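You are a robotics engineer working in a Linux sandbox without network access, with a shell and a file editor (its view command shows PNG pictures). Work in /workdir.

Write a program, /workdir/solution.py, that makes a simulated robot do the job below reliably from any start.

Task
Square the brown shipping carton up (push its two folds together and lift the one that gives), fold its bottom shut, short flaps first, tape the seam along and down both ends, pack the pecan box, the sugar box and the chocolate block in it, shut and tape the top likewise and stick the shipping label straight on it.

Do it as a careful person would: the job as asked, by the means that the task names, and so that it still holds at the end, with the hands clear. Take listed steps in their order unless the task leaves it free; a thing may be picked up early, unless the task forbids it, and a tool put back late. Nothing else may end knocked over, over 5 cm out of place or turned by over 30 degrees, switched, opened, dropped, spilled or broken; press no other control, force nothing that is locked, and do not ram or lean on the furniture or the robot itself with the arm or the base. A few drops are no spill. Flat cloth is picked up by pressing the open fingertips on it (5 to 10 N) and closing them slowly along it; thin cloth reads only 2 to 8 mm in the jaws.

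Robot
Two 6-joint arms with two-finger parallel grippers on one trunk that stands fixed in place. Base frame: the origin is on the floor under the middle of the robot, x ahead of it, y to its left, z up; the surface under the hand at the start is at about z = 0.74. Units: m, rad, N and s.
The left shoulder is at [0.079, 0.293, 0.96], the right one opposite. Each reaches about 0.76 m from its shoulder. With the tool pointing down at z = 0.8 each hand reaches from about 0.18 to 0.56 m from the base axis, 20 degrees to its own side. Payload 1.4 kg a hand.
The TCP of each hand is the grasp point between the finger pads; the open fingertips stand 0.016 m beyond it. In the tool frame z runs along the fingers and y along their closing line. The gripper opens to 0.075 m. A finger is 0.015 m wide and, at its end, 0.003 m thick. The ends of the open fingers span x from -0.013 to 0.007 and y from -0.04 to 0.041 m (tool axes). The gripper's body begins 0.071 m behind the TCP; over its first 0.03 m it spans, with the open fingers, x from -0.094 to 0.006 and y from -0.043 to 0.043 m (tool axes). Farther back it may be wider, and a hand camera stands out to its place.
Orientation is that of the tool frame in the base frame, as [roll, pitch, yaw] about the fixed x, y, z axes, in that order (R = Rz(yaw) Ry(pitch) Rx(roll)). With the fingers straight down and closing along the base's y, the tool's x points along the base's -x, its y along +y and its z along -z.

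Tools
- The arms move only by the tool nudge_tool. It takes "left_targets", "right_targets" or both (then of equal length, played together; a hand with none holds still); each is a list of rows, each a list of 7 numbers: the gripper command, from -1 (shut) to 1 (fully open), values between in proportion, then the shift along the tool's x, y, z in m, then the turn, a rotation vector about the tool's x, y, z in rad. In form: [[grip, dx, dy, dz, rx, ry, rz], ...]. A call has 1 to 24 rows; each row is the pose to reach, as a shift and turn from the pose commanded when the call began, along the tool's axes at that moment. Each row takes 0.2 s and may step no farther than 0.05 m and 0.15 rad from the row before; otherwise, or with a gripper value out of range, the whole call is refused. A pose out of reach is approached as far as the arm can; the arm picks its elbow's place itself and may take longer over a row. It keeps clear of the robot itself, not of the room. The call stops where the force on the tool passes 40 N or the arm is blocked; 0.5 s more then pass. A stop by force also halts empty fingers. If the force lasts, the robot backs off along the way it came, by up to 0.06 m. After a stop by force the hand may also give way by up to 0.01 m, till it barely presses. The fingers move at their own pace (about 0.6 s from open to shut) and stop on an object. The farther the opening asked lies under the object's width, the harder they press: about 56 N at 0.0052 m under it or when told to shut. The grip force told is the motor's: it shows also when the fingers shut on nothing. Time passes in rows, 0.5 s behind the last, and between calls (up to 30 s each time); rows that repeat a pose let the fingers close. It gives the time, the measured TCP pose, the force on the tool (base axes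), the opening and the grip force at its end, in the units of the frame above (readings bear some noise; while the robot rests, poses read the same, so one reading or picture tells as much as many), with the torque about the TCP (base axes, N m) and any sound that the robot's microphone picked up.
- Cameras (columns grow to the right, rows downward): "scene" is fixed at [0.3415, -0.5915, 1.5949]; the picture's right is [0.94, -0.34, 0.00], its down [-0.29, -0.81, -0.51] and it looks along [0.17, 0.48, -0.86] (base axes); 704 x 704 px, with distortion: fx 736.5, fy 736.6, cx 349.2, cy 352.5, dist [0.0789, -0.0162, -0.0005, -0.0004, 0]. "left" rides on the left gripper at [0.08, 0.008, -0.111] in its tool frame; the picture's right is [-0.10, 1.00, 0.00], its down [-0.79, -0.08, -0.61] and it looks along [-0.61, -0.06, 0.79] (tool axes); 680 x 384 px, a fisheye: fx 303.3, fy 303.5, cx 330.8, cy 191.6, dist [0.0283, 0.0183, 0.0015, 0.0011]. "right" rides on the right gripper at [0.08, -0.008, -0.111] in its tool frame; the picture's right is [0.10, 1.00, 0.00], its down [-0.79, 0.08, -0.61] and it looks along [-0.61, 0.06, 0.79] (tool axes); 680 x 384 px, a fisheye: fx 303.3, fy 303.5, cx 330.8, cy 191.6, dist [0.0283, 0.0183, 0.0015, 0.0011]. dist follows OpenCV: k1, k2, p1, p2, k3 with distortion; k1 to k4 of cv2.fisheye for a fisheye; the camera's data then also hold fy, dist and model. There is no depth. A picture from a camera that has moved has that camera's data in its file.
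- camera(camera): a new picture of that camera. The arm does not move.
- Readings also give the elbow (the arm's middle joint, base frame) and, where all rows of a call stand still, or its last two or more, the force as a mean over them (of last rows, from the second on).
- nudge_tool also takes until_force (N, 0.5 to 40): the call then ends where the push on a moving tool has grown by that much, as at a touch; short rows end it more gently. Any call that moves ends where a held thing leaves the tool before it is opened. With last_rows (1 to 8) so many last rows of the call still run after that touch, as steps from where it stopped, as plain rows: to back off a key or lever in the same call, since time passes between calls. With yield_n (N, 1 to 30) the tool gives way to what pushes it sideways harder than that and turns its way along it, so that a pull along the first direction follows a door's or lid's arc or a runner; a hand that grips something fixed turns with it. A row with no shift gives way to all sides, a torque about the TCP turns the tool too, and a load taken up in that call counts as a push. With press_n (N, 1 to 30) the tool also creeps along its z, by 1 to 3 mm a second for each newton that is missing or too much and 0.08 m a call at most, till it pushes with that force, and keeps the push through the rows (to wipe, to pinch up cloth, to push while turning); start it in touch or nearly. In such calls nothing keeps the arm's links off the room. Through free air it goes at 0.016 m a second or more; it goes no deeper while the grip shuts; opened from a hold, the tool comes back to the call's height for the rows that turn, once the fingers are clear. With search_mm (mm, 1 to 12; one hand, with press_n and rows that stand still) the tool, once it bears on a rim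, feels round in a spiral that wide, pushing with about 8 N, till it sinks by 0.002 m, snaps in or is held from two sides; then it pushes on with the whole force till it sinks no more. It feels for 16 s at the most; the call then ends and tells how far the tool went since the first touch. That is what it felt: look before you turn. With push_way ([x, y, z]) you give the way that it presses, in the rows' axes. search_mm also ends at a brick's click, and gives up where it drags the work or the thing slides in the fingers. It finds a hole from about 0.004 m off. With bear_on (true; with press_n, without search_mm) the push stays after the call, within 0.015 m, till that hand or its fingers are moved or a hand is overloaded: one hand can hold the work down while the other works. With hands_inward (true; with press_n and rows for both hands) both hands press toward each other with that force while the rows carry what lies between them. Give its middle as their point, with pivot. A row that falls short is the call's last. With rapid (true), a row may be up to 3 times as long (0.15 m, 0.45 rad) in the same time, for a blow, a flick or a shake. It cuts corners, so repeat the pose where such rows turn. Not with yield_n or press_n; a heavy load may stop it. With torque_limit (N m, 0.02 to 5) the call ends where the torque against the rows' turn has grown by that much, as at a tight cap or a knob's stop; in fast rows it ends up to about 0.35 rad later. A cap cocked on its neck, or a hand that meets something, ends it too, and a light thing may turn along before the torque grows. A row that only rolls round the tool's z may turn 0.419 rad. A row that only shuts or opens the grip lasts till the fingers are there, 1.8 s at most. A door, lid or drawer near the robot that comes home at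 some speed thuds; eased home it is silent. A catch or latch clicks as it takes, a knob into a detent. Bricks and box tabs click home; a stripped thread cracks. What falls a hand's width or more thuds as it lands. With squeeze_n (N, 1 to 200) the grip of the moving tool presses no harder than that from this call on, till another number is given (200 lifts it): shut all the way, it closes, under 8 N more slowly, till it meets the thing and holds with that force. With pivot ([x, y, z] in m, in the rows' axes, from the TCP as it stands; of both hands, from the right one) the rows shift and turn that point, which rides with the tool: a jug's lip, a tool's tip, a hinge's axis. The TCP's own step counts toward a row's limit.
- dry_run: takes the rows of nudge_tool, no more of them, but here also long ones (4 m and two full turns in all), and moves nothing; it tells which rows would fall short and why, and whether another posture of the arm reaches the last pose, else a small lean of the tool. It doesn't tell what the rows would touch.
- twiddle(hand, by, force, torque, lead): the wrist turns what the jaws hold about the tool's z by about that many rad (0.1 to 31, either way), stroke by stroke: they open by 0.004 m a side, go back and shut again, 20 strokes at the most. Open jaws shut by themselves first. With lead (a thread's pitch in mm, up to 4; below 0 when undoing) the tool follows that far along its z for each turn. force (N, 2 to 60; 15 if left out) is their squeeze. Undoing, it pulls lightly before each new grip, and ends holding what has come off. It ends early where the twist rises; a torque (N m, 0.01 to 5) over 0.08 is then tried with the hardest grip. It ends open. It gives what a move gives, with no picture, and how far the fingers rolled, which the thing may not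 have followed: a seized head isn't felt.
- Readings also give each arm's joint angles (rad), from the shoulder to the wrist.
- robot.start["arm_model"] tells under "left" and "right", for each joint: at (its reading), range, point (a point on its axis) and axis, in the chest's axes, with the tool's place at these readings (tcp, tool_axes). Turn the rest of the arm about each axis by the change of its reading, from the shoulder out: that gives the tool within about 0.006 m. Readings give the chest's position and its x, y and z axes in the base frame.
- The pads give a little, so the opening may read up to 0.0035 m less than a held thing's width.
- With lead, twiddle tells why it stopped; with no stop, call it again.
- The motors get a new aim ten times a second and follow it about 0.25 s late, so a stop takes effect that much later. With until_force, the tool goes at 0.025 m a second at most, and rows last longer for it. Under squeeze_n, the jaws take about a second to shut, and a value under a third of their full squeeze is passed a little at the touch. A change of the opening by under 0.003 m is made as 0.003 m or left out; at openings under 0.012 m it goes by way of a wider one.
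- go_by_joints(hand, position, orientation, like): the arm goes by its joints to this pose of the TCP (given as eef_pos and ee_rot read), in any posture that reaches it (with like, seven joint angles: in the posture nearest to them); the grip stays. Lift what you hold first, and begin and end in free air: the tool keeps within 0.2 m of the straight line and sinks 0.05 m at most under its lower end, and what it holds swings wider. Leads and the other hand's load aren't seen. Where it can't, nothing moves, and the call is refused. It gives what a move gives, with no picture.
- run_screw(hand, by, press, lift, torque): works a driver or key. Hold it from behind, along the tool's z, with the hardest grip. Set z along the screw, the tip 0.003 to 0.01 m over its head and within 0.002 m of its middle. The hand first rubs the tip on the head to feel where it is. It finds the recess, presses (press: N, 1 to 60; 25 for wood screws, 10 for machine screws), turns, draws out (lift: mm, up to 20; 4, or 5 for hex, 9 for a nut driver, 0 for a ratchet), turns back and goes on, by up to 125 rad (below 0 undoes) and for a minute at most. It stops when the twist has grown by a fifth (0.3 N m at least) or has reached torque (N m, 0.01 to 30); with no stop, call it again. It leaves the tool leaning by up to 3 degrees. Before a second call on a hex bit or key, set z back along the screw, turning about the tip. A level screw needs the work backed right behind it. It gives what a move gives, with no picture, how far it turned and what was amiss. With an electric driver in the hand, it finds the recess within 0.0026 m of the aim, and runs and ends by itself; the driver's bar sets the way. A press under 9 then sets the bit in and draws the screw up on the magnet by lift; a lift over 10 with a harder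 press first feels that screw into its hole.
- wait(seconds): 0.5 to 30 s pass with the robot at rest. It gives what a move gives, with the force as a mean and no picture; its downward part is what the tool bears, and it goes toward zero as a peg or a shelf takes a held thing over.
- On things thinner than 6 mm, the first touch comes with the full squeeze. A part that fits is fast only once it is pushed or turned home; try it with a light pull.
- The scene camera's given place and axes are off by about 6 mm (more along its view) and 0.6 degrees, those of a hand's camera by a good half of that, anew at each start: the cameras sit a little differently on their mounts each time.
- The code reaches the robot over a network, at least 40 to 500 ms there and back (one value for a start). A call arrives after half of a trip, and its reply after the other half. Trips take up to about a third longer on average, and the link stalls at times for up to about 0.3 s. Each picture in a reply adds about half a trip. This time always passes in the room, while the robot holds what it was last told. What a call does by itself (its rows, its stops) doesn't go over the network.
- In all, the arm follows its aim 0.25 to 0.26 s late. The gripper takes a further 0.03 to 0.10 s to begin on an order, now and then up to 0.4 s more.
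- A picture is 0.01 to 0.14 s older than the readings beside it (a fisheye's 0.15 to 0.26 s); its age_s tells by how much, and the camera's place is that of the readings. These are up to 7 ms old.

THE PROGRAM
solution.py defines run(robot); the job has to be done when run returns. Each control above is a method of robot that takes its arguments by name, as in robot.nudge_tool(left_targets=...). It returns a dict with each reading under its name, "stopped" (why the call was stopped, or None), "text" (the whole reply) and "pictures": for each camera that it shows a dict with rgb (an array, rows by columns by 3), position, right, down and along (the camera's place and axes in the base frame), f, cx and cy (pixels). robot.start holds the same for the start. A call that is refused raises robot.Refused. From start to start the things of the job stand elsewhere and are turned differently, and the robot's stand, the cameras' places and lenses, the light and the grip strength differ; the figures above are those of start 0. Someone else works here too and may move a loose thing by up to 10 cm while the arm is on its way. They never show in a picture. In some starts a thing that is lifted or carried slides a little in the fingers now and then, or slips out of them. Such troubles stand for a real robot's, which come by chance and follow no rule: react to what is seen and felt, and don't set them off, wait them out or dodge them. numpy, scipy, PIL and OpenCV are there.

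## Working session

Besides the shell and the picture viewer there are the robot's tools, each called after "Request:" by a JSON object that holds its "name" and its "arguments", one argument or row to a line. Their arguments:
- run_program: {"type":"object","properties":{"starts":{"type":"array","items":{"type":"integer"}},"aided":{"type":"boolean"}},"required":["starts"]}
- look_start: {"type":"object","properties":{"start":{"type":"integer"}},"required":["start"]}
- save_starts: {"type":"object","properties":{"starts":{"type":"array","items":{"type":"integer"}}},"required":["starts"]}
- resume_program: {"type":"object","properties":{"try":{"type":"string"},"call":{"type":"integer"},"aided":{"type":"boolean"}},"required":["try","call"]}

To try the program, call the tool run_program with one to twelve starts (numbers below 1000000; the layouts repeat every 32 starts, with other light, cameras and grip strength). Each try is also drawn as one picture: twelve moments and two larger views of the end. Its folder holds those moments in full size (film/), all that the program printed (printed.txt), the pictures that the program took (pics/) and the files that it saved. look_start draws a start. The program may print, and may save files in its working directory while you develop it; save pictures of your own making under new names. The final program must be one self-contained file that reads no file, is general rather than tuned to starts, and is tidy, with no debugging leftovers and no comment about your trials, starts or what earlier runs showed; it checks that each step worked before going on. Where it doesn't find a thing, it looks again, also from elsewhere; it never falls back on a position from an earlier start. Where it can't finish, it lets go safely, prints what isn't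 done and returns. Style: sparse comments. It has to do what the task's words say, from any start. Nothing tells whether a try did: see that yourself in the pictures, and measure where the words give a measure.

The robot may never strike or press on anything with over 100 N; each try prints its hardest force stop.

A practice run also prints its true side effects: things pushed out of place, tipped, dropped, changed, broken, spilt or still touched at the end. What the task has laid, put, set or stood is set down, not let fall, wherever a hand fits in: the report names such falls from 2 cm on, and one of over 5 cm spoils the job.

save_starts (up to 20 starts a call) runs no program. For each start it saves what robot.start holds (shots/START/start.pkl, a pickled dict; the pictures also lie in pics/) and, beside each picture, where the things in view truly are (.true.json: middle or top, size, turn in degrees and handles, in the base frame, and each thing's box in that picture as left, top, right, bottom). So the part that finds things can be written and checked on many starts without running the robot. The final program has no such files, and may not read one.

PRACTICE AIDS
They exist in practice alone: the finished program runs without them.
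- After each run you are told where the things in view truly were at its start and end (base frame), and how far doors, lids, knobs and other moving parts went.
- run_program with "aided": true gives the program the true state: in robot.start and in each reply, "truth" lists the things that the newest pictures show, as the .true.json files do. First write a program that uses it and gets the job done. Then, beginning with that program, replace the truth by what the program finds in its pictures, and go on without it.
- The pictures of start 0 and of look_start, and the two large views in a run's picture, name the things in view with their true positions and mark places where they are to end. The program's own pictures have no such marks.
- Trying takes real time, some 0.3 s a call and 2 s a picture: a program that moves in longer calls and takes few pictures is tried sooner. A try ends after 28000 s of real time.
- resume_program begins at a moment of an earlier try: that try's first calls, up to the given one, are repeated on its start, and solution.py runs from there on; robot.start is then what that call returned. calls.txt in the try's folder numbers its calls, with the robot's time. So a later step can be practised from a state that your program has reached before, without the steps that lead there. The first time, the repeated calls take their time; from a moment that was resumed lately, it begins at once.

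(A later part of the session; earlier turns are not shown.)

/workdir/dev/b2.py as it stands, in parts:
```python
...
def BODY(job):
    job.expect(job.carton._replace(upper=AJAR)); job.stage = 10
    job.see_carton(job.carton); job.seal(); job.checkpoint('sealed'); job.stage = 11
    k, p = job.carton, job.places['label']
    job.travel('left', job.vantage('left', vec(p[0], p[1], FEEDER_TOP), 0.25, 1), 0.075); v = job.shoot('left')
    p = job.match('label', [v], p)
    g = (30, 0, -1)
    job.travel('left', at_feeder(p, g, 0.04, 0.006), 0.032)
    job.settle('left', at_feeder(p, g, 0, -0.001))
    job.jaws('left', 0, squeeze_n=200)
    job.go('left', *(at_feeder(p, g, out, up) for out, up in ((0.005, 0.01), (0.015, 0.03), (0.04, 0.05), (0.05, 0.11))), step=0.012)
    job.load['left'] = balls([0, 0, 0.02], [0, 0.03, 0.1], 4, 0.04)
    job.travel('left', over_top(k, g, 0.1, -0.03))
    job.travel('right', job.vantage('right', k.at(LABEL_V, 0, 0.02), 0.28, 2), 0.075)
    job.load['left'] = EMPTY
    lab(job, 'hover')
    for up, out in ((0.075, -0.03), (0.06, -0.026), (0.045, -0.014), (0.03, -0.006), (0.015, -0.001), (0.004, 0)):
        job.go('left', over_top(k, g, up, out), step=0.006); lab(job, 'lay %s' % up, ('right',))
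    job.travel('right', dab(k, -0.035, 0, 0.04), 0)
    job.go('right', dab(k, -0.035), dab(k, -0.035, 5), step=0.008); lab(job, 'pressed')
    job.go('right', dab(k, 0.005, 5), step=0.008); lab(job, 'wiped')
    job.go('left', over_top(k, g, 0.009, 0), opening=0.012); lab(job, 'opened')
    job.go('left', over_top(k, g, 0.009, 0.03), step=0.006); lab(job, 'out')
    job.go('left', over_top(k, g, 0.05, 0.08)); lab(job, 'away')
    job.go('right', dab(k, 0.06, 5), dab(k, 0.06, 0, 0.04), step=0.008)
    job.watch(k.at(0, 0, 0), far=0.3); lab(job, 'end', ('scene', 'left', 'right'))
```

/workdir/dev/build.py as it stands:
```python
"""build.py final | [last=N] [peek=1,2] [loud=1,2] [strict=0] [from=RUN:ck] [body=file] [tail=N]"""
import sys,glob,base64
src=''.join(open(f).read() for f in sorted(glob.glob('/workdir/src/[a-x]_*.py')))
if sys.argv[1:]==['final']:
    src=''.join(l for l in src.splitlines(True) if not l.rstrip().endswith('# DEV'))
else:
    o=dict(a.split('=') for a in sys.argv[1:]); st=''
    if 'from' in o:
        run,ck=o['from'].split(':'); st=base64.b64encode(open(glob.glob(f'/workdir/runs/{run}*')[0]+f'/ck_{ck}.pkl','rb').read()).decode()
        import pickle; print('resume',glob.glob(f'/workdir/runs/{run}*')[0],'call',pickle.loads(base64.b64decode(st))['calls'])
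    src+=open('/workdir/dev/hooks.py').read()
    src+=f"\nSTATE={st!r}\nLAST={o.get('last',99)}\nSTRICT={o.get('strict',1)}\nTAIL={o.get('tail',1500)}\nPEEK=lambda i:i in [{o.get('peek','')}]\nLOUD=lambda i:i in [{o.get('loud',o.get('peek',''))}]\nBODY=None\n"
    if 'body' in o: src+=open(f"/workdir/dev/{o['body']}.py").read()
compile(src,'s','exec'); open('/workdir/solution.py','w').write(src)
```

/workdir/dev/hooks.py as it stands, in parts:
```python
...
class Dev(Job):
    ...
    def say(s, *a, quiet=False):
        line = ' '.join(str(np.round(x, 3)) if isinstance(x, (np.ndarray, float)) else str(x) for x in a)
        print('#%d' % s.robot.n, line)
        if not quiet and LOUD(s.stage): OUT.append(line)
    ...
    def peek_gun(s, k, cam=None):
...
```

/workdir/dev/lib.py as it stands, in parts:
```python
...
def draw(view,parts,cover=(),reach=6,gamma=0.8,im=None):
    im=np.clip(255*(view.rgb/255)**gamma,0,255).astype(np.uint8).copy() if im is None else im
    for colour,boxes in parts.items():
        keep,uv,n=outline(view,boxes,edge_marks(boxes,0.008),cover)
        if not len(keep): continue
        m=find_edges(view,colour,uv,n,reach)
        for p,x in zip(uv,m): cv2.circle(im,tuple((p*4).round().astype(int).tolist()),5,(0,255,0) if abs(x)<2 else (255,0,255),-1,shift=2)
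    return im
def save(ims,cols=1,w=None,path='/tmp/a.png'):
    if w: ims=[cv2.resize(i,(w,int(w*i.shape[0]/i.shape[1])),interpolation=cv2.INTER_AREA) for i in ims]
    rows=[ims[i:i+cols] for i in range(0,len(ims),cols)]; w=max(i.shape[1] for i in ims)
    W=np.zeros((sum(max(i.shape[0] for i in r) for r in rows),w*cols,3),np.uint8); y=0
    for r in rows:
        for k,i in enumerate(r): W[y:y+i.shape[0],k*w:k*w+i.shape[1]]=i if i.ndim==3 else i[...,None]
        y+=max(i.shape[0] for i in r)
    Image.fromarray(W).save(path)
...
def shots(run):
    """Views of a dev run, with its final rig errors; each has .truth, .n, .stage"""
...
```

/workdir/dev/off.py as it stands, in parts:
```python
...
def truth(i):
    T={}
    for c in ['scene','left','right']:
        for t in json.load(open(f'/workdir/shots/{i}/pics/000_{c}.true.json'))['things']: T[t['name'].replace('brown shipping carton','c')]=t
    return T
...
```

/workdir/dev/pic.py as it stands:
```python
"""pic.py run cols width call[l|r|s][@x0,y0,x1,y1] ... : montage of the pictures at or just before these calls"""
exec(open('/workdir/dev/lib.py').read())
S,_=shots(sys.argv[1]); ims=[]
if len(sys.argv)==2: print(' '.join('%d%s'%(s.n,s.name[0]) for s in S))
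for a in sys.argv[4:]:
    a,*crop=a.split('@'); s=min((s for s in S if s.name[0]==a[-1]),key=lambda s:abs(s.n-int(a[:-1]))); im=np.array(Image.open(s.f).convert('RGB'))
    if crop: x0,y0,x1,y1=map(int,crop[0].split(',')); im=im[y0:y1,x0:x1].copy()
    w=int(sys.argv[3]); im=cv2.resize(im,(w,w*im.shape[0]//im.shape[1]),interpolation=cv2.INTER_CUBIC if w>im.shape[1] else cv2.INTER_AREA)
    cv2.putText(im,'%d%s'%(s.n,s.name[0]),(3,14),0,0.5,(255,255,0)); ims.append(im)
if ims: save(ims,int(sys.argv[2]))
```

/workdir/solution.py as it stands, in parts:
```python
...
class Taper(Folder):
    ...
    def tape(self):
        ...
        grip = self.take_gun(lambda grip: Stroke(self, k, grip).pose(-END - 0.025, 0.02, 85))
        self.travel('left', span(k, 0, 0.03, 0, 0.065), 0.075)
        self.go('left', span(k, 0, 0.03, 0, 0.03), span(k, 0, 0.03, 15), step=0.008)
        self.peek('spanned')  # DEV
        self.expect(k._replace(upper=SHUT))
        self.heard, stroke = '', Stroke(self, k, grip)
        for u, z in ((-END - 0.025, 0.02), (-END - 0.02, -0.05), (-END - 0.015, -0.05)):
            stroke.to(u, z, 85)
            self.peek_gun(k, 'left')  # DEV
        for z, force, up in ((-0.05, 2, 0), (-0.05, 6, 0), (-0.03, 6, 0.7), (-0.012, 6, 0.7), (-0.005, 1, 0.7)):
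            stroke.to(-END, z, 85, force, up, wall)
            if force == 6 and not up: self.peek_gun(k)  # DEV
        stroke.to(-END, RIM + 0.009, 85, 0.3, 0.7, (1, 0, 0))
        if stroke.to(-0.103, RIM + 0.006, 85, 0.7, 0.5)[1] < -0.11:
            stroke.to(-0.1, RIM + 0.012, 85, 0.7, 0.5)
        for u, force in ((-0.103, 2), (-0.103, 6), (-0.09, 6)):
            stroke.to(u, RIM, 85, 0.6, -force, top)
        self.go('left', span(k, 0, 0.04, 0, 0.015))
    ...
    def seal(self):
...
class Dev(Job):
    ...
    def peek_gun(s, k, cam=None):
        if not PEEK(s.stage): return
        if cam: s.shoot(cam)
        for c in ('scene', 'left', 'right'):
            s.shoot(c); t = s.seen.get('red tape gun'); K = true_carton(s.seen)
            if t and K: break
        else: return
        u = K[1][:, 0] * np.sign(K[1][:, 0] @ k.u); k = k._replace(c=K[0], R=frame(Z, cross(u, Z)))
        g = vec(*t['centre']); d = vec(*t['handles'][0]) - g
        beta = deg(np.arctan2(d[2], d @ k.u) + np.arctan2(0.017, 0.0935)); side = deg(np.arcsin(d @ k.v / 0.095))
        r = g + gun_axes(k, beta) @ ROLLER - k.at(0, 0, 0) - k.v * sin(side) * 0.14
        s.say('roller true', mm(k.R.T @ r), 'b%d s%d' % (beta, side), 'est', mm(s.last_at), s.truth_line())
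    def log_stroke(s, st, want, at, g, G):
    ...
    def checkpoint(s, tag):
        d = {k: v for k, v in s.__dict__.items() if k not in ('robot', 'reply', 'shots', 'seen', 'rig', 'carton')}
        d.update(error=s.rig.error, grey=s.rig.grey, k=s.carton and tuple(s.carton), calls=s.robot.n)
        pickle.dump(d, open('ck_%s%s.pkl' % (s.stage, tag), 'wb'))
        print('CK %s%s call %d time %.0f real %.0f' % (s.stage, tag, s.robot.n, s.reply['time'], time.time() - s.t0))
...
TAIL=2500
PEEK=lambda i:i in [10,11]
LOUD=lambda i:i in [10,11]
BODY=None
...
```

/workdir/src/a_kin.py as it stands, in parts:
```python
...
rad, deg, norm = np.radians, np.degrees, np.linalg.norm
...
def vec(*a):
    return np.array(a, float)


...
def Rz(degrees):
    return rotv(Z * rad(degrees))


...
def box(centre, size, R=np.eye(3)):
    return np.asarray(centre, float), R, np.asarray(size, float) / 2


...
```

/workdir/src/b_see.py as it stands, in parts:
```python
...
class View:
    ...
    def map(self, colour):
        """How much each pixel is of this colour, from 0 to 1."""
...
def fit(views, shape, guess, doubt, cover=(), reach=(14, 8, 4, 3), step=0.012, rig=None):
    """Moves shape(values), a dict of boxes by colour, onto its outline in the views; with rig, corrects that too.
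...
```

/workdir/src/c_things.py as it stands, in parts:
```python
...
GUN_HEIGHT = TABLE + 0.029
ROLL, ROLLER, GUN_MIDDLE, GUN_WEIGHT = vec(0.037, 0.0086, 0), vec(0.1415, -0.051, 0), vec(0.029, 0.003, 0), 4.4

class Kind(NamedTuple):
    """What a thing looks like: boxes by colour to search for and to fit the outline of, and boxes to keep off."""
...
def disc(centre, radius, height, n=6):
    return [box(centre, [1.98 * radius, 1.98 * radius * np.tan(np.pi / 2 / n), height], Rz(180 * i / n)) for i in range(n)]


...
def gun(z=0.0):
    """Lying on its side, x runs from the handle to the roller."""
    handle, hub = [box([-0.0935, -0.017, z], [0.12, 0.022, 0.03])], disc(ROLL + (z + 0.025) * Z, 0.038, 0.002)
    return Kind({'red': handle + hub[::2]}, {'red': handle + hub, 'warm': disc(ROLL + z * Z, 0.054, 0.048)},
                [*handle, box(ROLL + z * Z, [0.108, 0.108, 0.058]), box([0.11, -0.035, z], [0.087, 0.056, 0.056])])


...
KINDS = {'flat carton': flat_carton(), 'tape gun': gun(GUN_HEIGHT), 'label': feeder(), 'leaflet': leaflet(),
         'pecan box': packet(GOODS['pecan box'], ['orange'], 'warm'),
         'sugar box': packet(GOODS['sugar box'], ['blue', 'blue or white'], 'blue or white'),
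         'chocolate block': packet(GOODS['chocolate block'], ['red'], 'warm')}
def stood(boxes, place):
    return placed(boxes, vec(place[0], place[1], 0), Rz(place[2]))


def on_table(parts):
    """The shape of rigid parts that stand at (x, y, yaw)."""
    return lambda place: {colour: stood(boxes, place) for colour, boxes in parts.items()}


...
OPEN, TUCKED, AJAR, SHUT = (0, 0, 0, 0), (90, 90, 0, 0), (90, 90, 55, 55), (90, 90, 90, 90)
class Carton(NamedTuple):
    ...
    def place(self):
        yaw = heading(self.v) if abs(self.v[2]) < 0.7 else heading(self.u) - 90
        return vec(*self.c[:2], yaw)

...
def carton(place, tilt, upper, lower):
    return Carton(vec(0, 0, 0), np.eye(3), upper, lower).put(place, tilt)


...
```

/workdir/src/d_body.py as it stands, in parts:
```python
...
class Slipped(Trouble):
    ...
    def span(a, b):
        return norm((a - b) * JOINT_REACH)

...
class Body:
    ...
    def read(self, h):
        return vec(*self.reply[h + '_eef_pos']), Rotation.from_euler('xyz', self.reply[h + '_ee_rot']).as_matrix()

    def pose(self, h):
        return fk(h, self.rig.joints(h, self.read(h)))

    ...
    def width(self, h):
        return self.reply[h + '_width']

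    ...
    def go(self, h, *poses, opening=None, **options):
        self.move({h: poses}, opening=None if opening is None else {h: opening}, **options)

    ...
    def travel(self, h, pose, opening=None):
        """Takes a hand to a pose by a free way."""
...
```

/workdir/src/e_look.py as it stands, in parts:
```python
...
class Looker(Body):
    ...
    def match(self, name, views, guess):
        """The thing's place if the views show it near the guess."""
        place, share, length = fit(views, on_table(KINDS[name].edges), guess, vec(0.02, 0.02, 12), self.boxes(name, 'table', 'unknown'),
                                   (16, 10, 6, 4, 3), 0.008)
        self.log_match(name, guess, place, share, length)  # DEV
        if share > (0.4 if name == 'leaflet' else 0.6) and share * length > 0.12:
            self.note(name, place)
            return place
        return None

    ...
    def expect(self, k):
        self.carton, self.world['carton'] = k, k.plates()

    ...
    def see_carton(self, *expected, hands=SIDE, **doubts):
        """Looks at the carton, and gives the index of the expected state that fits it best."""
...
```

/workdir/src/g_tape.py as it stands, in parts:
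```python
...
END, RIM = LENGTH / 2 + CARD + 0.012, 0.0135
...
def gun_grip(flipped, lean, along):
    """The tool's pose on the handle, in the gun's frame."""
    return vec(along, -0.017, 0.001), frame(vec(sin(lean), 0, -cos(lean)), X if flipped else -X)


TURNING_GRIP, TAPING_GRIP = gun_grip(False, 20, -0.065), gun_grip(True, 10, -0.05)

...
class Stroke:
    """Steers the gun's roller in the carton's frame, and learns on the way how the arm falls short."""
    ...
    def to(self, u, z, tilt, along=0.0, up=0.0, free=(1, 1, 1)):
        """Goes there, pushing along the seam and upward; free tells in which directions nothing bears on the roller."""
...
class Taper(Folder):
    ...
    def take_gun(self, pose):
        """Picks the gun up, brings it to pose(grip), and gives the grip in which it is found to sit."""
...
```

Request:
{"name": "resume_program", "arguments": {
  "try": "074_start27",
  "call": 489,
  "aided": true
}}

```text
start 27: the program ran to its end; ended at 875 s after 47 calls; force stops 0; side effects: none; picture: runs/079_start27/film.png
truly, at the start (base frame, m): brown shipping carton middle [0.425, 0.1, 0.742], turned -90.0 degrees; pecan box middle [0.436, 0.316, 0.762], turned 87.0 degrees; brown shipping carton inside top [0.375, 0.1, 0.823], turned -90.0 degrees; sugar box middle [0.275, -0.273, 0.762], turned 75.0 degrees; chocolate block middle [0.29, 0.36, 0.753], turned -92.0 degrees; shipping label middle [0.518, 0.31, 0.815], turned -90.0 degrees; brown shipping carton back bottom flap middle [0.329, -0.06, 0.751], turned to 0.0 degrees (shut 90.0, open 0.0); brown shipping carton right bottom flap middle [0.333, -0.09, 0.745], turned to -0.0 degrees (shut 90.0, open 0.0); brown shipping carton left bottom flap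 middle [0.333, 0.13, 0.748], turned to 0.0 degrees (shut 90.0, open 0.0); brown shipping carton back wall middle [0.425, -0.06, 0.751], turned to 178.0 degrees (shut 90.0, open 0.0); brown shipping carton front bottom flap middle [0.329, 0.1, 0.742], turned to 0.0 degrees (shut 90.0, open 0.0); brown shipping carton left wall middle [0.425, 0.13, 0.748], turned to 2.0 degrees (shut 90.0, open 0.0); label feeder middle [0.544, 0.31, 0.777], turned -90.0 degrees; brown shipping carton right wall middle [0.425, -0.09, 0.745], turned to 2.0 degrees (shut 90.0, open 0.0); brown shipping carton left top flap middle [0.517, 0.13, 0.748], turned to 0.0 degrees (shut 90.0, open 0.0); brown shipping carton back top flap middle [0.521, -0.06, 0.751], turned to 0.0 degrees (shut 90.0, open 0.0)
truly, at the end (base frame, m): brown shipping carton middle [0.413, -0.063, 0.797], turned 155.0 degrees; shipping label middle [0.518, 0.31, 0.815], turned -90.0 degrees; red tape gun middle [0.555, -0.355, 0.769], turned 37.0 degrees; brown shipping carton right top flap middle [0.384, 0.039, 0.85], turned to 88.8 degrees (shut 90.0, open 0.0); brown shipping carton back top flap middle [0.473, 0.054, 0.877], turned to 53.3 degrees (shut 90.0, open 0.0); brown shipping carton right wall middle [0.348, 0.057, 0.797], turned to 92.2 degrees (shut 90.0, open 0.0); brown shipping carton back wall middle [0.487, 0.084, 0.797], turned to 87.8 degrees (shut 90.0, open 0.0); brown shipping carton front top flap middle [0.426, -0.033, 0.877], turned to 53.1 degrees (shut 90.0, open 0.0); label feeder middle [0.544, 0.31, 0.777], turned -90.0 degrees; brown shipping carton left top flap middle [0.515, -0.018, 0.848], turned to 91.0 degrees (shut 90.0, open 0.0); brown shipping carton front bottom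 flap middle [0.43, -0.026, 0.742], turned to 90.0 degrees (shut 90.0, open 0.0); brown shipping carton left wall middle [0.551, -0.036, 0.797], turned to 92.2 degrees (shut 90.0, open 0.0)
truly, parts that move: brown shipping carton back bottom flap turns from 90 (shut) to 0 (open) degrees: 0 at the start, 0 to 0 on the way, 0 at the end; brown shipping carton right bottom flap turns from 90 (shut) to 0 (open) degrees: -0 at the start, -0 to -0 on the way, -0 at the end; brown shipping carton left bottom flap turns from 90 (shut) to 0 (open) degrees: 0 at the start, 0 to 0 on the way, 0 at the end; brown shipping carton back wall turns from 90 (shut) to 0 (open) degrees: 178 at the start, 87.8 to 178 on the way, 87.8 at the end; brown shipping carton front bottom flap turns from 90 (shut) to 0 (open) degrees: 0 at the start, 0 to 90 on the way, 90 at the end; brown shipping carton left wall turns from 90 (shut) to 0 (open) degrees: 2 at the start, 2 to 92.2 on the way, 92.2 at the end; brown shipping carton right wall turns from 90 (shut) to 0 (open) degrees: 2 at the start, 2 to 92.2 on the way, 92.2 at the end; brown shipping carton left top flap turns from 90 (shut) to 0 (open) degrees: 0 at the start, 0 to 91 on the way, 91 at the end
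                                                                                                                                                                                                                                                                                                                                                                                                                                                                                                                                                                                                                                                                                                                                                                                                                                                      
RESYNC left
RESYNC right
saw k (448 -1 64) sk-1 [90 90 55 54] 0.89 2.1 | c(450 11 797) y65 th92 bt53 fb90 ft53 lt91 rt89
saw tape gu (519 -364 67) e(-36 -9 30) 0.06 1.9
gun rest [ 0.542 -0.372 36.106] [ 0.511 -0.35  75.   ] 0.015
saw tape gu (534 -374 36) e(-21 -19 -1) 0.56 0.8
gun rest [ 0.542 -0.373 35.742] [ 0.511 -0.35  75.   ] 0.015
saw tape gu (533 -376 36) e(-22 -21 -1) 0.54 0.8
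gun rest [ 0.542 -0.373 35.808] [ 0.511 -0.35  75.   ] 0.015
saw tape gu (535 -375 36) e(-20 -20 -1) 0.57 0.8
gun rest [ 0.542 -0.373 35.832] [ 0.511 -0.35  75.   ] 0.015
saw tape gu (533 -376 36) e(-22 -21 -1) 0.57 0.8
gun rest [ 0.542 -0.373 35.787] [ 0.511 -0.35  75.   ] 0.015
saw tape gu (535 -375 36) e(-20 -20 -1) 0.55 0.8
gun rest [ 0.542 -0.372 35.863] [ 0.511 -0.35  75.   ] 0.015
saw tape gu (535 -375 36) e(-20 -20 -1) 0.58 0.8
gun rest [ 0.542 -0.373 35.818] [ 0.511 -0.35  75.   ] 0.015
saw tape gu (535 -374 36) e(-20 -19 -1) 0.57 0.8
gun rest [ 0.542 -0.373 35.791] [ 0.511 -0.35  75.   ] 0.015
saw tape gu (535 -374 36) e(-20 -19 -1) 0.58 0.8
t recent call last):
  File "solution.py", line 1852, in develop
    BODY(job) if BODY else job.work()
    ~~~~^^^^^
  File "solution.py", line 1867, in BODY
    job.see_carton(job.carton); job.seal()
                                ~~~~~~~~^^
  File "solution.py", line 1530, in seal
    self.tape()
    ~~~~~~~~~^^
  File "solution.py", line 1485, in tape
    grip = self.take_gun(lambda grip: Stroke(self, k, grip).pose(-END - 0.025, 0.02, 85))
  File "solution.py", line 1459, in take_gun
    raise Trouble('the tape gun cannot be picked up')
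<run_path>.Trouble: the tape gun cannot be picked up

calls 536 time 874 real 98
```

```bash
cd /workdir; python3 - <<'E'
exec(open('/workdir/dev/lib.py').read())
A,rig=shots('079'); B,rig2=shots('074'); print([(s.n,s.name) for s in A][:12])
ims=[]
for S,n,guess in ((A,501,vec(0.542,-0.373,36)),(B,421,vec(0.508,-0.35,74)),(B,510,vec(0.49,-0.353,51))):
    v=[s for s in S if s.n==n][0]()
    shape=on_table(KINDS['tape gun'].edges)
    p,share,l=fit([v],shape,guess,vec(0.02,0.02,12),(),(16,10,6,4,3),0.008); print(p,share,l,fit.slips)
    v.place(fit.slips[0])
    ims+= [draw(v,shape(p)),(v.map('red')*255).astype(np.uint8)]
save(ims,2)
E
```

```text
[(494, 'scene'), (495, 'left'), (496, 'right'), (498, 'scene'), (499, 'right'), (501, 'right'), (503, 'scene'), (504, 'right'), (506, 'right'), (508, 'scene'), (509, 'right'), (511, 'right')]
[ 0.5342 -0.3744 36.4377] 0.5612244897959183 0.784 [[ 0.      0.      0.0002  0.0004 -0.0006 -0.    ]]
[ 0.5084 -0.3502 74.4624] 0.8243243243243243 0.592 [[-0.  0. -0. -0.  0. -0.]]
[ 0.4857 -0.3548 51.1683] 0.6224489795918368 0.784 [[ 0.      0.      0.0001  0.0003 -0.0003 -0.    ]]
```

View /tmp/a.png

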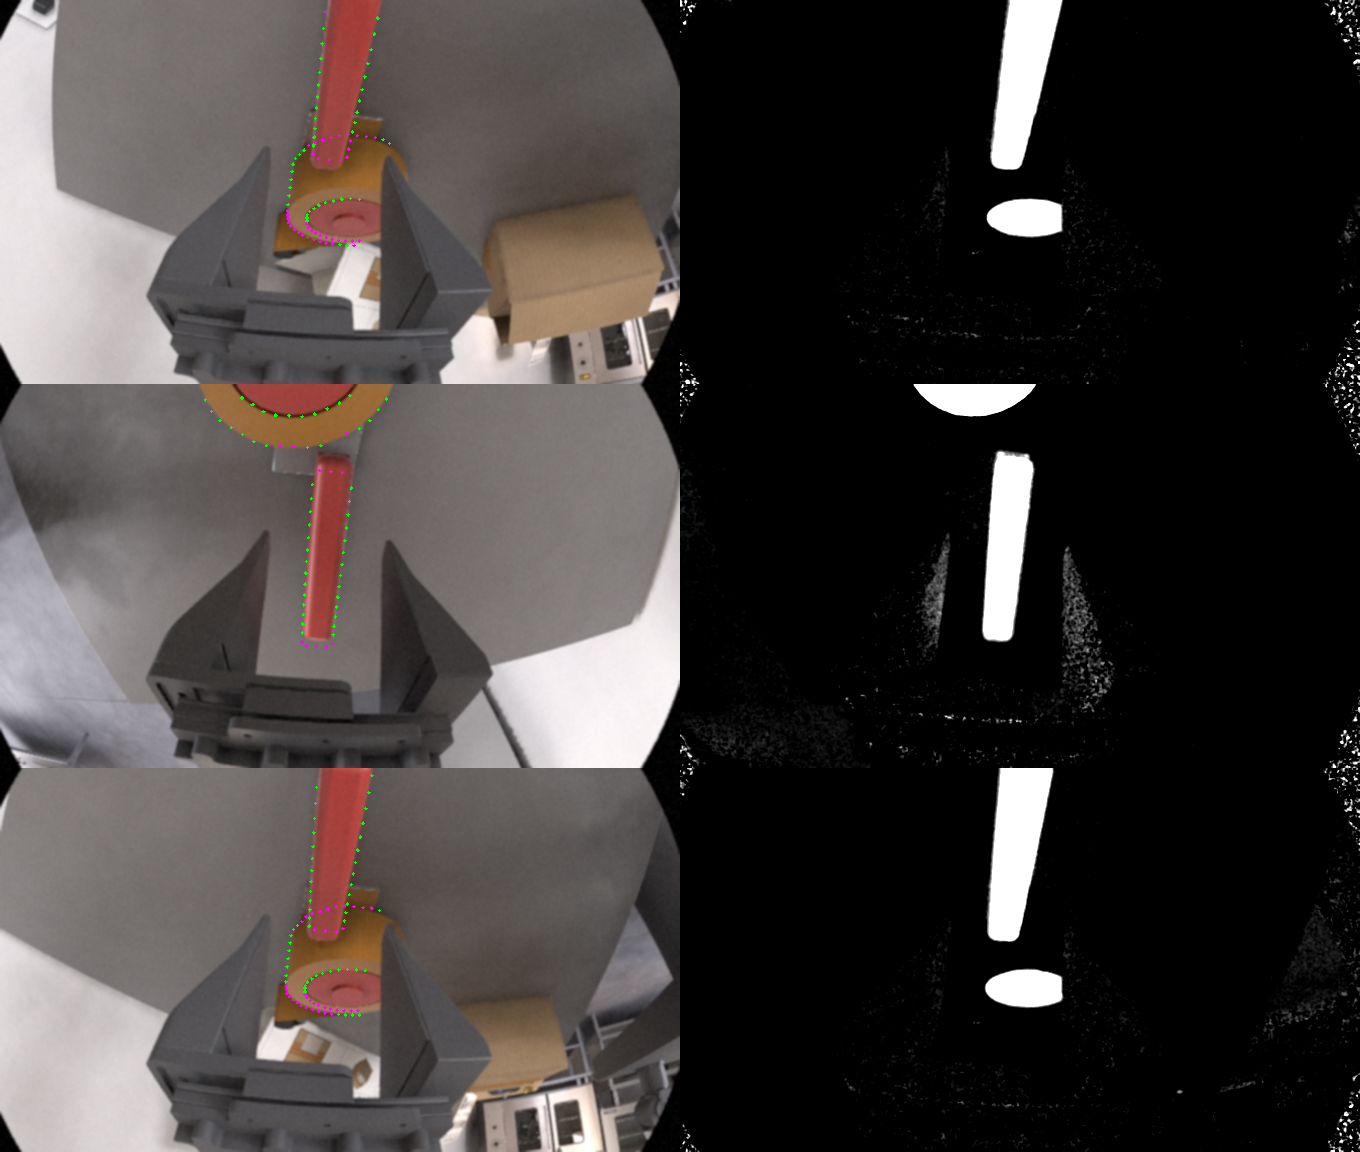

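```bash
cd /workdir; cat > /tmp/t.py <<'E'
exec(open('/workdir/dev/lib.py').read())
V=[]
for run in ('074','078','071'):
    S,rig=shots(run)
    for s in S:
        t=s.truth.get('red tape gun')
        if t and s.name=='right' and abs(t['centre'][2]-0.769)<0.002 and norm(s.m['told'][0]-t['centre'])<0.42 and s.m['hands']['right'].shape[0]<80: V.append((s,vec(*t['centre'][:2],t['yaw'])))
print(len(V),V[0][0].truth['red tape gun'])
def G(v):
    z=GUN_HEIGHT; roll=vec(v[3],v[4],0)
    handle=[box([-0.0935,-0.017,z],[v[5],v[6],0.03])]; hub=disc(roll+(z+v[9])*Z,v[7],0.002)
    return {'red':stood(handle+hub,v[:3]),'warm':stood(handle+disc(roll+z*Z,v[8],0.048),v[:3])}
R=[]
for s,p in V[:24]:
    v=s(); g=np.r_[p+vec(-0.01,-0.014,-1),0.034,0.0086,0.12,0.022,0.038,0.054,0.025]
    val,share,l=fit([v],G,g,vec(0.02,0.02,10,0.01,0.005,0.01,0.002,0.002,0.002,0.002),(),(20,16,10,6,4,3),0.008)
    print(s.n,((val[:3]-p)*(1e3,1e3,1)).round(1),(val[3:]*1e3).round(1),round(share,2),round(l,1))
E
python3 /tmp/t.py
```

```text
46 {'name': 'red tape gun', 'centre': [0.522, -0.335, 0.769], 'size': [0.307, 0.125, 0.058], 'yaw': 76.0, 'tilt': 0, 'foot_top_z': [0.74, 0.798], 'handles': [[0.516, -0.43, 0.769]]}
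415 [-13.3 -11.   -0.1] [ 34.5   8.8 120.   22.   37.1  55.   24.4] 1.0 0.2
418 [-15.6 -15.   -1.5] [ 28.9   9.  124.3  21.6  37.7  54.   25. ] 0.91 1.3
421 [-11.1  -6.5  -1.6] [ 27.4   8.7 126.8  22.1  37.4  54.2  25. ] 0.99 0.9
426 [-13.   -7.3  -1.7] [ 28.9   8.1 123.2  20.8  37.4  53.3  24.9] 0.68 0.5
489 [-13.9  -8.6  -0.4] [ 35.1   8.9 120.   22.   37.2  55.   24.4] 1.0 0.2
492 [-15.4 -14.   -1.1] [ 28.4   8.6 124.3  21.6  36.2  54.1  23.8] 0.89 1.3
494 [-11.3  -5.9  -1.3] [ 27.5   8.7 126.5  22.2  37.5  54.3  25. ] 0.99 0.9
499 [-12.5  -7.1  -1.8] [ 28.5   8.4 123.5  20.9  37.2  53.2  24.8] 0.66 0.5
508 [-10.5 -15.1  -2.1] [ 28.1   9.8 123.6  22.   36.2  54.1  23.8] 0.89 1.3
510 [-11.  -12.5  -1.7] [ 28.   10.4 123.1  21.8  37.1  53.8  24. ] 0.79 0.9
515 [-12.3 -12.9  -1.6] [ 29.2   8.7 119.1  20.2  38.1  54.1  24.6] 0.9 0.4
523 [ -8.9 -21.   -1.8] [ 29.4   9.9 126.9  21.7  36.7  54.5  24.4] 0.86 1.2
496 [-14.4 -10.3  -0.3] [ 33.7   8.9 120.   22.   37.3  54.6  24.5] 0.82 0.3
499 [-10.8 -19.2  -1.9] [ 28.1   9.8 123.7  21.6  36.5  53.9  24.4] 0.86 1.2
501 [-11.5 -15.9  -1.7] [ 28.3  10.7 122.6  21.3  37.4  53.8  24.1] 0.72 0.9
513 [-14.4 -14.5  -1.4] [ 28.8   8.9 125.6  21.4  36.2  54.5  23.9] 0.9 1.4
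515 [-11.   -6.4  -1.4] [ 27.4   8.8 126.2  22.1  37.5  54.2  25. ] 0.97 0.9
570 [-13.2 -10.2  -0.5] [ 34.9   8.8 120.   22.   37.3  54.6  24.5] 0.91 0.2
584 [-10. -14.  -1.] [ 34.    8.6 120.   22.   38.   54.   25. ] 0.0 0.0
586 [-10. -14.  -1.] [ 34.    8.6 120.   22.   38.   54.   25. ] 0.0 0.0
588 [-10. -14.  -1.] [ 34.    8.6 120.   22.   38.   54.   25. ] 0.0 0.0
590 [-10. -14.  -1.] [ 34.    8.6 120.   22.   38.   54.   25. ] 0.0 0.0
592 [-10. -14.  -1.] [ 34.    8.6 120.   22.   38.   54.   25. ] 0.0 0.0
594 [-10. -14.  -1.] [ 34.    8.6 120.   22.   38.   54.   25. ] 0.0 0.0
```

```bash
cd /workdir; python3 - <<'E'
s=open('src/c_things.py').read()
s=s.replace("vec(0.037, 0.0086, 0), vec(0.1415","vec(0.0305, 0.009, 0), vec(0.1415")
s=s.replace("""    handle, hub = [box([-0.0935, -0.017, z], [0.12, 0.022, 0.03])], disc(ROLL + (z + 0.025) * Z, 0.038, 0.002)
    return Kind({'red': handle + hub[::2]}, {'red': handle + hub, 'warm': disc(ROLL + z * Z, 0.054, 0.048)},""",
"""    handle, hub = [box([-0.091, -0.017, z], [0.125, 0.022, 0.03])], disc(ROLL + (z + 0.0245) * Z, 0.037, 0.002)
    tape = [*disc(ROLL + z * Z, 0.054, 0.048), box([0.104, -0.007, z], [0.121, 0.001, 0.048], Rz(-58))]
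    return Kind({'red': handle + hub[::2]}, {'red': handle + hub, 'warm': handle + tape},""")
open('src/c_things.py','w').write(s)
s=open('src/g_tape.py').read()
s=s.replace("gun_grip(False, 20, -0.065), gun_grip(True, 10, -0.05)","gun_grip(False, 20, -0.072), gun_grip(True, 10, -0.056)")
open('src/g_tape.py','w').write(s)
E
python3 - <<'E'
exec(open('/workdir/dev/lib.py').read())
A,rig=shots('079'); B,rig2=shots('074')
ims=[]
for S,n,guess in ((A,501,vec(0.542,-0.373,36)),(B,421,vec(0.508,-0.35,74)),(A,498,vec(0.542,-0.373,36)),(B,418,vec(0.508,-0.35,74)),(B,523,vec(0.485,-0.329,11)),(B,522,vec(0.485,-0.329,11))):
    v=[s for s in S if s.n==n][0]()
    shape=on_table(KINDS['tape gun'].edges)
    p,share,l=fit([v],shape,guess,vec(0.02,0.02,12),(),(16,10,6,4,3),0.008); print(p,share,l)
    v.place(fit.slips[0])
    im=draw(v,shape(p)); im=im[:300,150:550] if v.name!='scene' else im[380:680,300:700]
    ims+= [cv2.resize(im,None,fx=1.15,fy=1.15)]
save(ims,3)
E
```

```text
[ 0.5399 -0.3713 35.8463] 0.7482014388489209 1.112
[ 0.5102 -0.345  74.3083] 0.926605504587156 0.872
[ 0.5507 -0.363  32.8004] 0.8532110091743119 0.872
[ 0.5058 -0.3518 74.5008] 0.9363057324840764 1.256
[ 0.4859 -0.3365  8.6016] 0.8421052631578947 1.368
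[ 0.4952 -0.3213  5.9496] 0.847457627118644 0.9440000000000001
```

View /tmp/a.png

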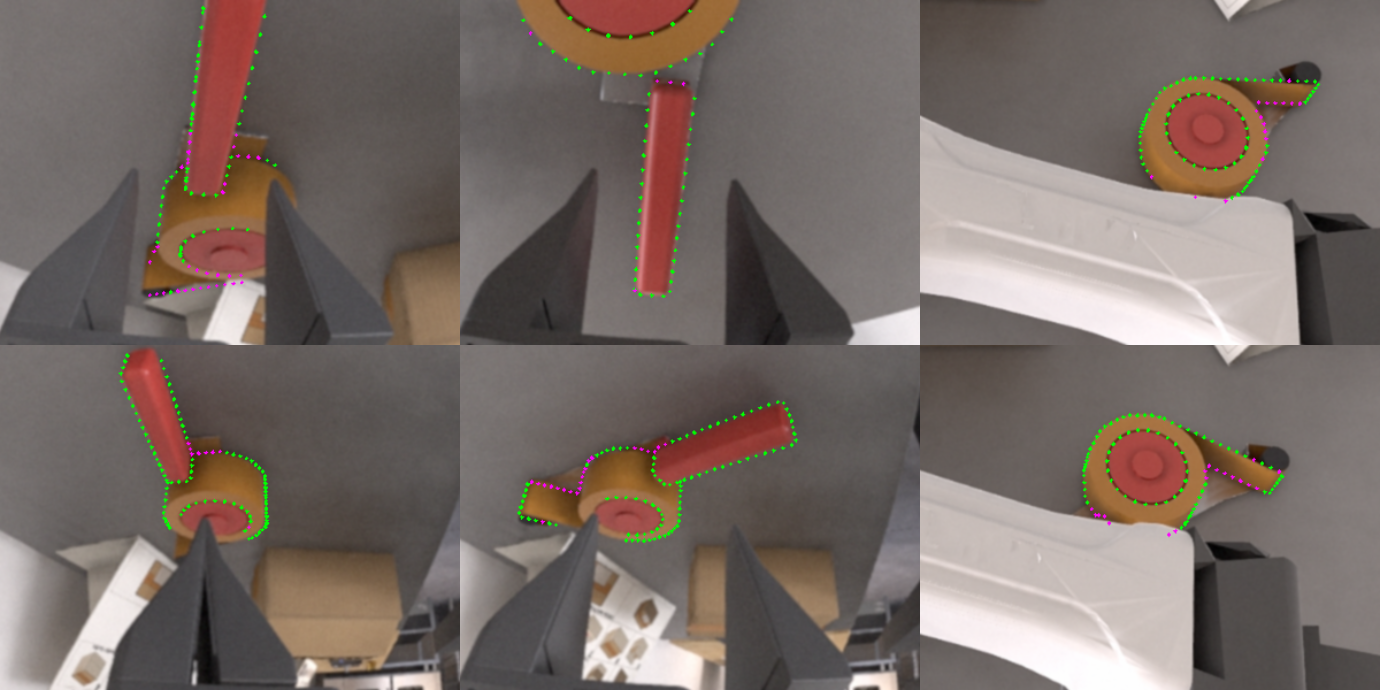

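```bash
cd /workdir; python3 - <<'E'
s=open('src/c_things.py').read()
s=s.replace("""    tape = [*disc(ROLL + z * Z, 0.054, 0.048), box([0.104, -0.007, z], [0.121, 0.001, 0.048], Rz(-58))]
""","").replace("'warm': handle + tape}","'warm': handle + disc(ROLL + z * Z, 0.054, 0.048)}")
open('src/c_things.py','w').write(s)
s=open('src/e_look.py').read()
s=s.replace("if share > (0.4 if name == 'leaflet' else 0.6) and","if share > {'leaflet': 0.4, 'tape gun': 0.5}.get(name, 0.6) and")
open('src/e_look.py','w').write(s)
E
python3 - <<'E'
exec(open('/workdir/dev/lib.py').read())
A,rig=shots('079'); B,rig2=shots('074')
for S,n,guess in ((A,501,vec(0.542,-0.373,36)),(B,421,vec(0.508,-0.35,74)),(A,498,vec(0.542,-0.373,36)),(B,418,vec(0.508,-0.35,74)),(B,523,vec(0.485,-0.329,11)),(B,522,vec(0.485,-0.329,11))):
    v=[s for s in S if s.n==n][0]()
    print(fit([v],on_table(KINDS['tape gun'].edges),guess,vec(0.02,0.02,12),(),(16,10,6,4,3),0.008))
E
cat > dev/b3.py <<'E'
def BODY(job):
    job.expect(job.carton._replace(upper=AJAR)); job.stage = 10
    job.see_carton(job.carton); self = job
    k, wall, top = self.carton, (1, 0, 1), (1, 1, 0)
    grip = self.take_gun(lambda grip: Stroke(self, k, grip).pose(-END - 0.025, 0.02, 85))
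    self.travel('left', span(k, 0, 0.03, 0, 0.065), 0.075)
    self.go('left', span(k, 0, 0.03, 0, 0.03), span(k, 0, 0.03, 15), step=0.008)
    stroke = Stroke(self, k, grip)
    for u, z in ((-END - 0.025, 0.02), (-END - 0.02, -0.06), (-END - 0.015, -0.064)):
        stroke.to(u, z, 85); self.peek_gun(k, 'left')
    for z0 in (-0.064, -0.04):
        self.heard = ''
        for z, force, up in ((z0, 2, 0), (z0, 6, 0), (z0 + 0.012, 6, 0.7), (-0.015, 6, 0.7)):
            stroke.to(-END, z, 85, force, up, wall); self.say(z, force, self.heard, '%.4f' % self.width('right')); self.peek_gun(k)
        if self.heard: break
        stroke.to(-END - 0.02, -0.015, 85); stroke.to(-END - 0.02, -0.04, 85)
E
python3 dev/build.py peek=10,11 from=074_start27:11 body=b3 tail=2500
```

```text
(array([ 0.5401, -0.3711, 35.8497]), np.float64(0.7446808510638298), 1.1280000000000001)
(array([ 0.5102, -0.345 , 74.3083]), np.float64(0.926605504587156), 0.872)
(array([ 0.551 , -0.3634, 34.3747]), np.float64(0.8571428571428571), 0.728)
(array([ 0.5058, -0.3518, 74.5   ]), np.float64(0.9299363057324841), 1.256)
(array([ 0.4865, -0.335 ,  9.2543]), np.float64(0.8543046357615894), 1.208)
(array([ 0.4963, -0.3228, 10.2669]), np.float64(0.8191489361702128), 0.752)
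resume /workdir/runs/074_start27 call 489
```

Request:
{"name": "resume_program", "arguments": {
  "try": "074_start27",
  "call": 489,
  "aided": true
}}

```text
start 27: the program ran to its end; ended at 902 s after 56 calls; force stops 0; side effects: kit carton back top is still touched; kit carton front top is still touched; kit tape gun is still touched; picture: runs/080_start27/film.png
truly, at the start (base frame, m): brown shipping carton middle [0.425, 0.1, 0.742], turned -90.0 degrees; pecan box middle [0.436, 0.316, 0.762], turned 87.0 degrees; brown shipping carton inside top [0.375, 0.1, 0.823], turned -90.0 degrees; sugar box middle [0.275, -0.273, 0.762], turned 75.0 degrees; chocolate block middle [0.29, 0.36, 0.753], turned -92.0 degrees; shipping label middle [0.518, 0.31, 0.815], turned -90.0 degrees; brown shipping carton back bottom flap middle [0.329, -0.06, 0.751], turned to 0.0 degrees (shut 90.0, open 0.0); brown shipping carton right bottom flap middle [0.333, -0.09, 0.745], turned to -0.0 degrees (shut 90.0, open 0.0); brown shipping carton left bottom flap middle [0.333, 0.13, 0.748], turned to 0.0 degrees (shut 90.0, open 0.0); brown shipping carton back wall middle [0.425, -0.06, 0.751], turned to 178.0 degrees (shut 90.0, open 0.0); brown shipping carton front bottom flap middle [0.329, 0.1, 0.742], turned to 0.0 degrees (shut 90.0, open 0.0); brown shipping carton left wall middle [0.425, 0.13, 0.748], turned to 2.0 degrees (shut 90.0, open 0.0); label feeder middle [0.544, 0.31, 0.777], turned -90.0 degrees; brown shipping carton right wall middle [0.425, -0.09, 0.745], turned to 2.0 degrees (shut 90.0, open 0.0); brown shipping carton left top flap middle [0.517, 0.13, 0.748], turned to 0.0 degrees (shut 90.0, open 0.0); brown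 shipping carton back top flap middle [0.521, -0.06, 0.751], turned to 0.0 degrees (shut 90.0, open 0.0)
truly, at the end (base frame, m): brown shipping carton middle [0.413, -0.063, 0.797], turned 155.0 degrees; shipping label middle [0.518, 0.31, 0.815], turned -90.0 degrees; brown shipping carton right top flap middle [0.384, 0.039, 0.849], turned to 90.0 degrees (shut 90.0, open 0.0); brown shipping carton front top flap middle [0.43, -0.026, 0.853], turned to 90.3 degrees (shut 90.0, open 0.0); brown shipping carton back top flap middle [0.47, 0.047, 0.853], turned to 89.3 degrees (shut 90.0, open 0.0); red tape gun middle [0.598, -0.055, 0.989], turned -26.0 degrees; brown shipping carton right wall middle [0.348, 0.057, 0.797], turned to 92.2 degrees (shut 90.0, open 0.0); brown shipping carton left top flap middle [0.515, -0.018, 0.848], turned to 91.0 degrees (shut 90.0, open 0.0); brown shipping carton back wall middle [0.487, 0.084, 0.797], turned to 87.8 degrees (shut 90.0, open 0.0); brown shipping carton front bottom flap middle [0.43, -0.026, 0.742], turned to 90.0 degrees (shut 90.0, open 0.0); brown shipping carton left wall middle [0.551, -0.036, 0.797], turned to 92.2 degrees (shut 90.0, open 0.0); leaflet middle [0.784, 0.0, 0.873], turned -90.0 degrees; label feeder middle [0.544, 0.31, 0.777], turned -90.0 degrees
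truly, parts that move: brown shipping carton back bottom flap turns from 90 (shut) to 0 (open) degrees: 0 at the start, 0 to 0 on the way, 0 at the end; brown shipping carton right bottom flap turns from 90 (shut) to 0 (open) degrees: -0 at the start, -0 to 89.7 on the way, 89.7 at the end; brown shipping carton left bottom flap turns from 90 (shut) to 0 (open) degrees: 0 at the start, 0 to 0 on the way, 0 at the end; brown shipping carton back wall turns from 90 (shut) to 0 (open) degrees: 178 at the start, 87.8 to 178 on the way, 87.8 at the end; brown shipping carton front bottom flap turns from 90 (shut) to 0 (open) degrees: 0 at the start, 0 to 90 on the way, 90 at the end; brown shipping carton left wall turns from 90 (shut) to 0 (open) degrees: 2 at the start, 2 to 92.2 on the way, 92.2 at the end; brown shipping carton right wall turns from 90 (shut) to 0 (open) degrees: 2 at the start, 2 to 92.2 on the way, 92.2 at the end; brown shipping carton left top flap turns from 90 (shut) to 0 (open) degrees: 0 at the start, 0 to 91 on the way, 91 at the end
                                                                                                                                                                                                                                                                                                                                                                                                                                                                                                                                                                                                                                                                                                                                                                                                                                                                                                                                                                                                                                                                                                                                                                                                                                                                                                                                                                
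RESYNC left
RESYNC right
saw k (448 0 64) sk-1 [90 90 56 54] 0.89 2.2 | c(450 11 797) y65 th92 bt53 fb90 ft53 lt91 rt89
saw tape gu (513 -366 70) e(-42 -11 33) 0.03 1.8
gun rest [ 0.544 -0.371 35.501] [ 0.506 -0.345 75.   ] 0.015
gripped tape gun 0.0218 c(450 11 797) y65 th92 bt53 fb90 ft53 lt91 rt89 
gripped tape gun 0.0218 c(450 11 797) y65 th92 bt53 ft53 lt91 rt89 
in hand [-0.003 -0.    -0.     0.267] 0.5 0.032
roller true (9 -150 35) b84 s0 est (3 -152 25) c(450 11 797) y65 th92 bt89 ft90 lt91 rt90
roller true (6 -146 -46) b84 s0 est (-1 -146 -56) c(450 11 797) y65 th92 bt89 ft90 lt91 rb90 rt90
roller true (6 -142 -54) b84 s0 est (0 -140 -64) c(450 10 797) y65 th92 bt89 ft90 rt90
-0.064 2  0.0218
roller true (2 -127 -64) b85 s0 est (-2 -123 -73) c(450 11 797) y65 th92 bt89 ft90 rt90
-0.064 6 rip 0.0218
roller true (1 -125 -63) b85 s0 est (-2 -117 -71) c(450 11 797) y65 th92 bt89 ft90 rt90
-0.052 6 ripsnap, rip 0.0218
roller true (2 -125 -45) b84 s0 est (-1 -118 -54) c(450 11 797) y65 th92 bt89 fb90 ft90 rt90
-0.015 6 ripsnap, riprip 0.0218
roller true (2 -128 -10) b83 s0 est (-1 -118 -18) c(450 11 797) y65 th92 bt89 fb90 ft90 lt91 rt90
calls 545 time 902 real 129
```

```bash
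cd /workdir; grep -n 'nudge' runs/078_start27/calls.txt | sed -n '1,400p' | awk '$1+0>=520 && $1+0<=570' | awk '{printf "%s %s; ",$1,$2}'; python3 dev/pic.py 080; python3 - <<'E'
exec(open('/workdir/dev/lib.py').read())
def crop(f,b,w=660,flip=False):
    im=np.array(Image.open(f).convert('RGB'))[b[1]:b[3],b[0]:b[2]]
    im=(255*(im/255)**0.7).astype(np.uint8)
    return cv2.resize(im.copy(),(w,w*im.shape[0]//im.shape[1]),interpolation=cv2.INTER_CUBIC)
A,_=shots('078'); B,_=shots('080')
F=sorted(glob.glob('runs/078_start27/film/*'))
g=lambda S,n:[s.f for s in S if s.n==n][0]
L=[s for s in B if s.name=='left']
save([crop(F[3],(200,0,520,230)),crop(sorted(glob.glob('runs/080_start27/film/*'))[-3],(200,0,520,230)),crop(g(A,569),(230,40,480,220)),crop(L[-1].f,(0,0,680,384))],2)
E
```

```text
520:520 872.9; 521:521 876.8; 522:522 880.5; 524:524 882.2; 525:525 884.9; 526:526 889.7; 527:527 890.6; 528:528 892.7; 529:529 893.5; 530:530 894.8; 531:531 896.3; 532:532 897.6; 533:533 898.7; 534:534 900.4; 535:535 901.6; 536:536 902.9; 537:537 904.2; 538:538 905.4; 539:539 906.3; 540:540 908.4; 541:541 909.9; 542:542 913.6; 543:543 915.2; 544:544 916.9; 545:545 918.6; 546:546 920.3; 547:547 921.9; 548:548 923.6; 549:549 925.1; 550:550 926.4; 551:551 927.7; 552:552 929.1; 553:553 930.3; 554:554 931.4; 555:555 932.5; 556:556 933.8; 557:557 935.4; 558:558 936.5; 559:559 938.8; 560:560 943.0; 561:561 946.8; 562:562 948.5; 563:563 950.6; 494s 495l 496r 498s 499r 501r 506r 513s 514r 516r 521r 525r 530l 531s 533l 534s 536l 537s 539s 541s 543s 545s
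```

View /tmp/a.png

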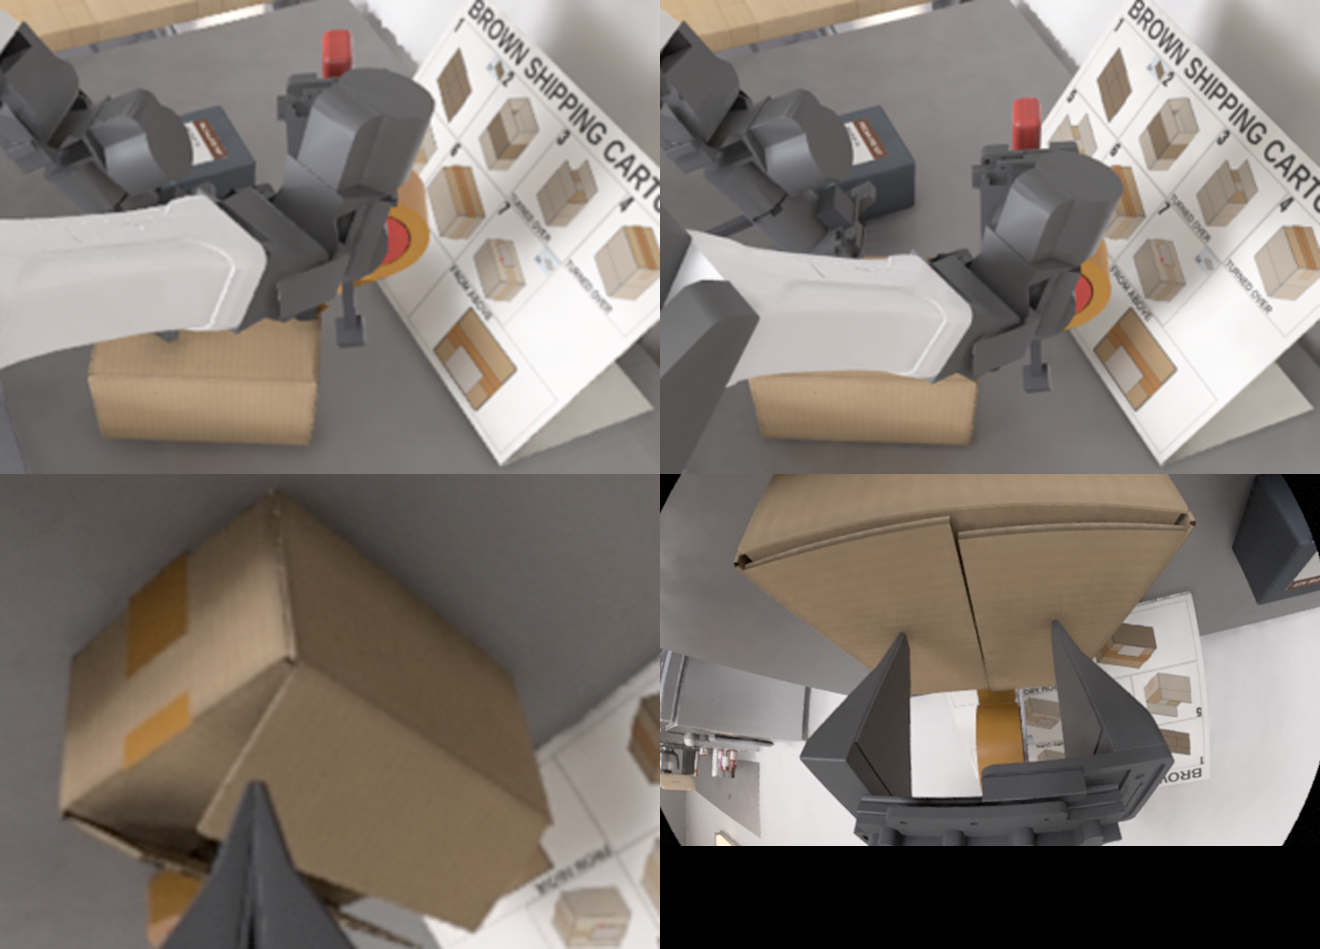

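```bash
cd /workdir; python3 - <<'E'
s=open('runs/078_start27/solution.py').read()
s=s.replace("PEEK=lambda i:i in [11]","PEEK=lambda i:i in [10,11]").replace("LOUD=lambda i:i in [11]","LOUD=lambda i:i in [10,11]")
s=s.replace("share > (0.4 if name == 'leaflet' else 0.6)","share > 0.5")
s=s.replace("job.seal(); job.checkpoint('sealed')","job.seal(); return; job.checkpoint('sealed')")
s=s.replace("            self.peek_gun(k, 'left')  # DEV\n","")
s=s.replace("s.say('roller true',","s.say('roller true', s.heard, t['yaw'], t['tilt'],")
open('solution.py','w').write(s)
E
```

```text
(no output)
```

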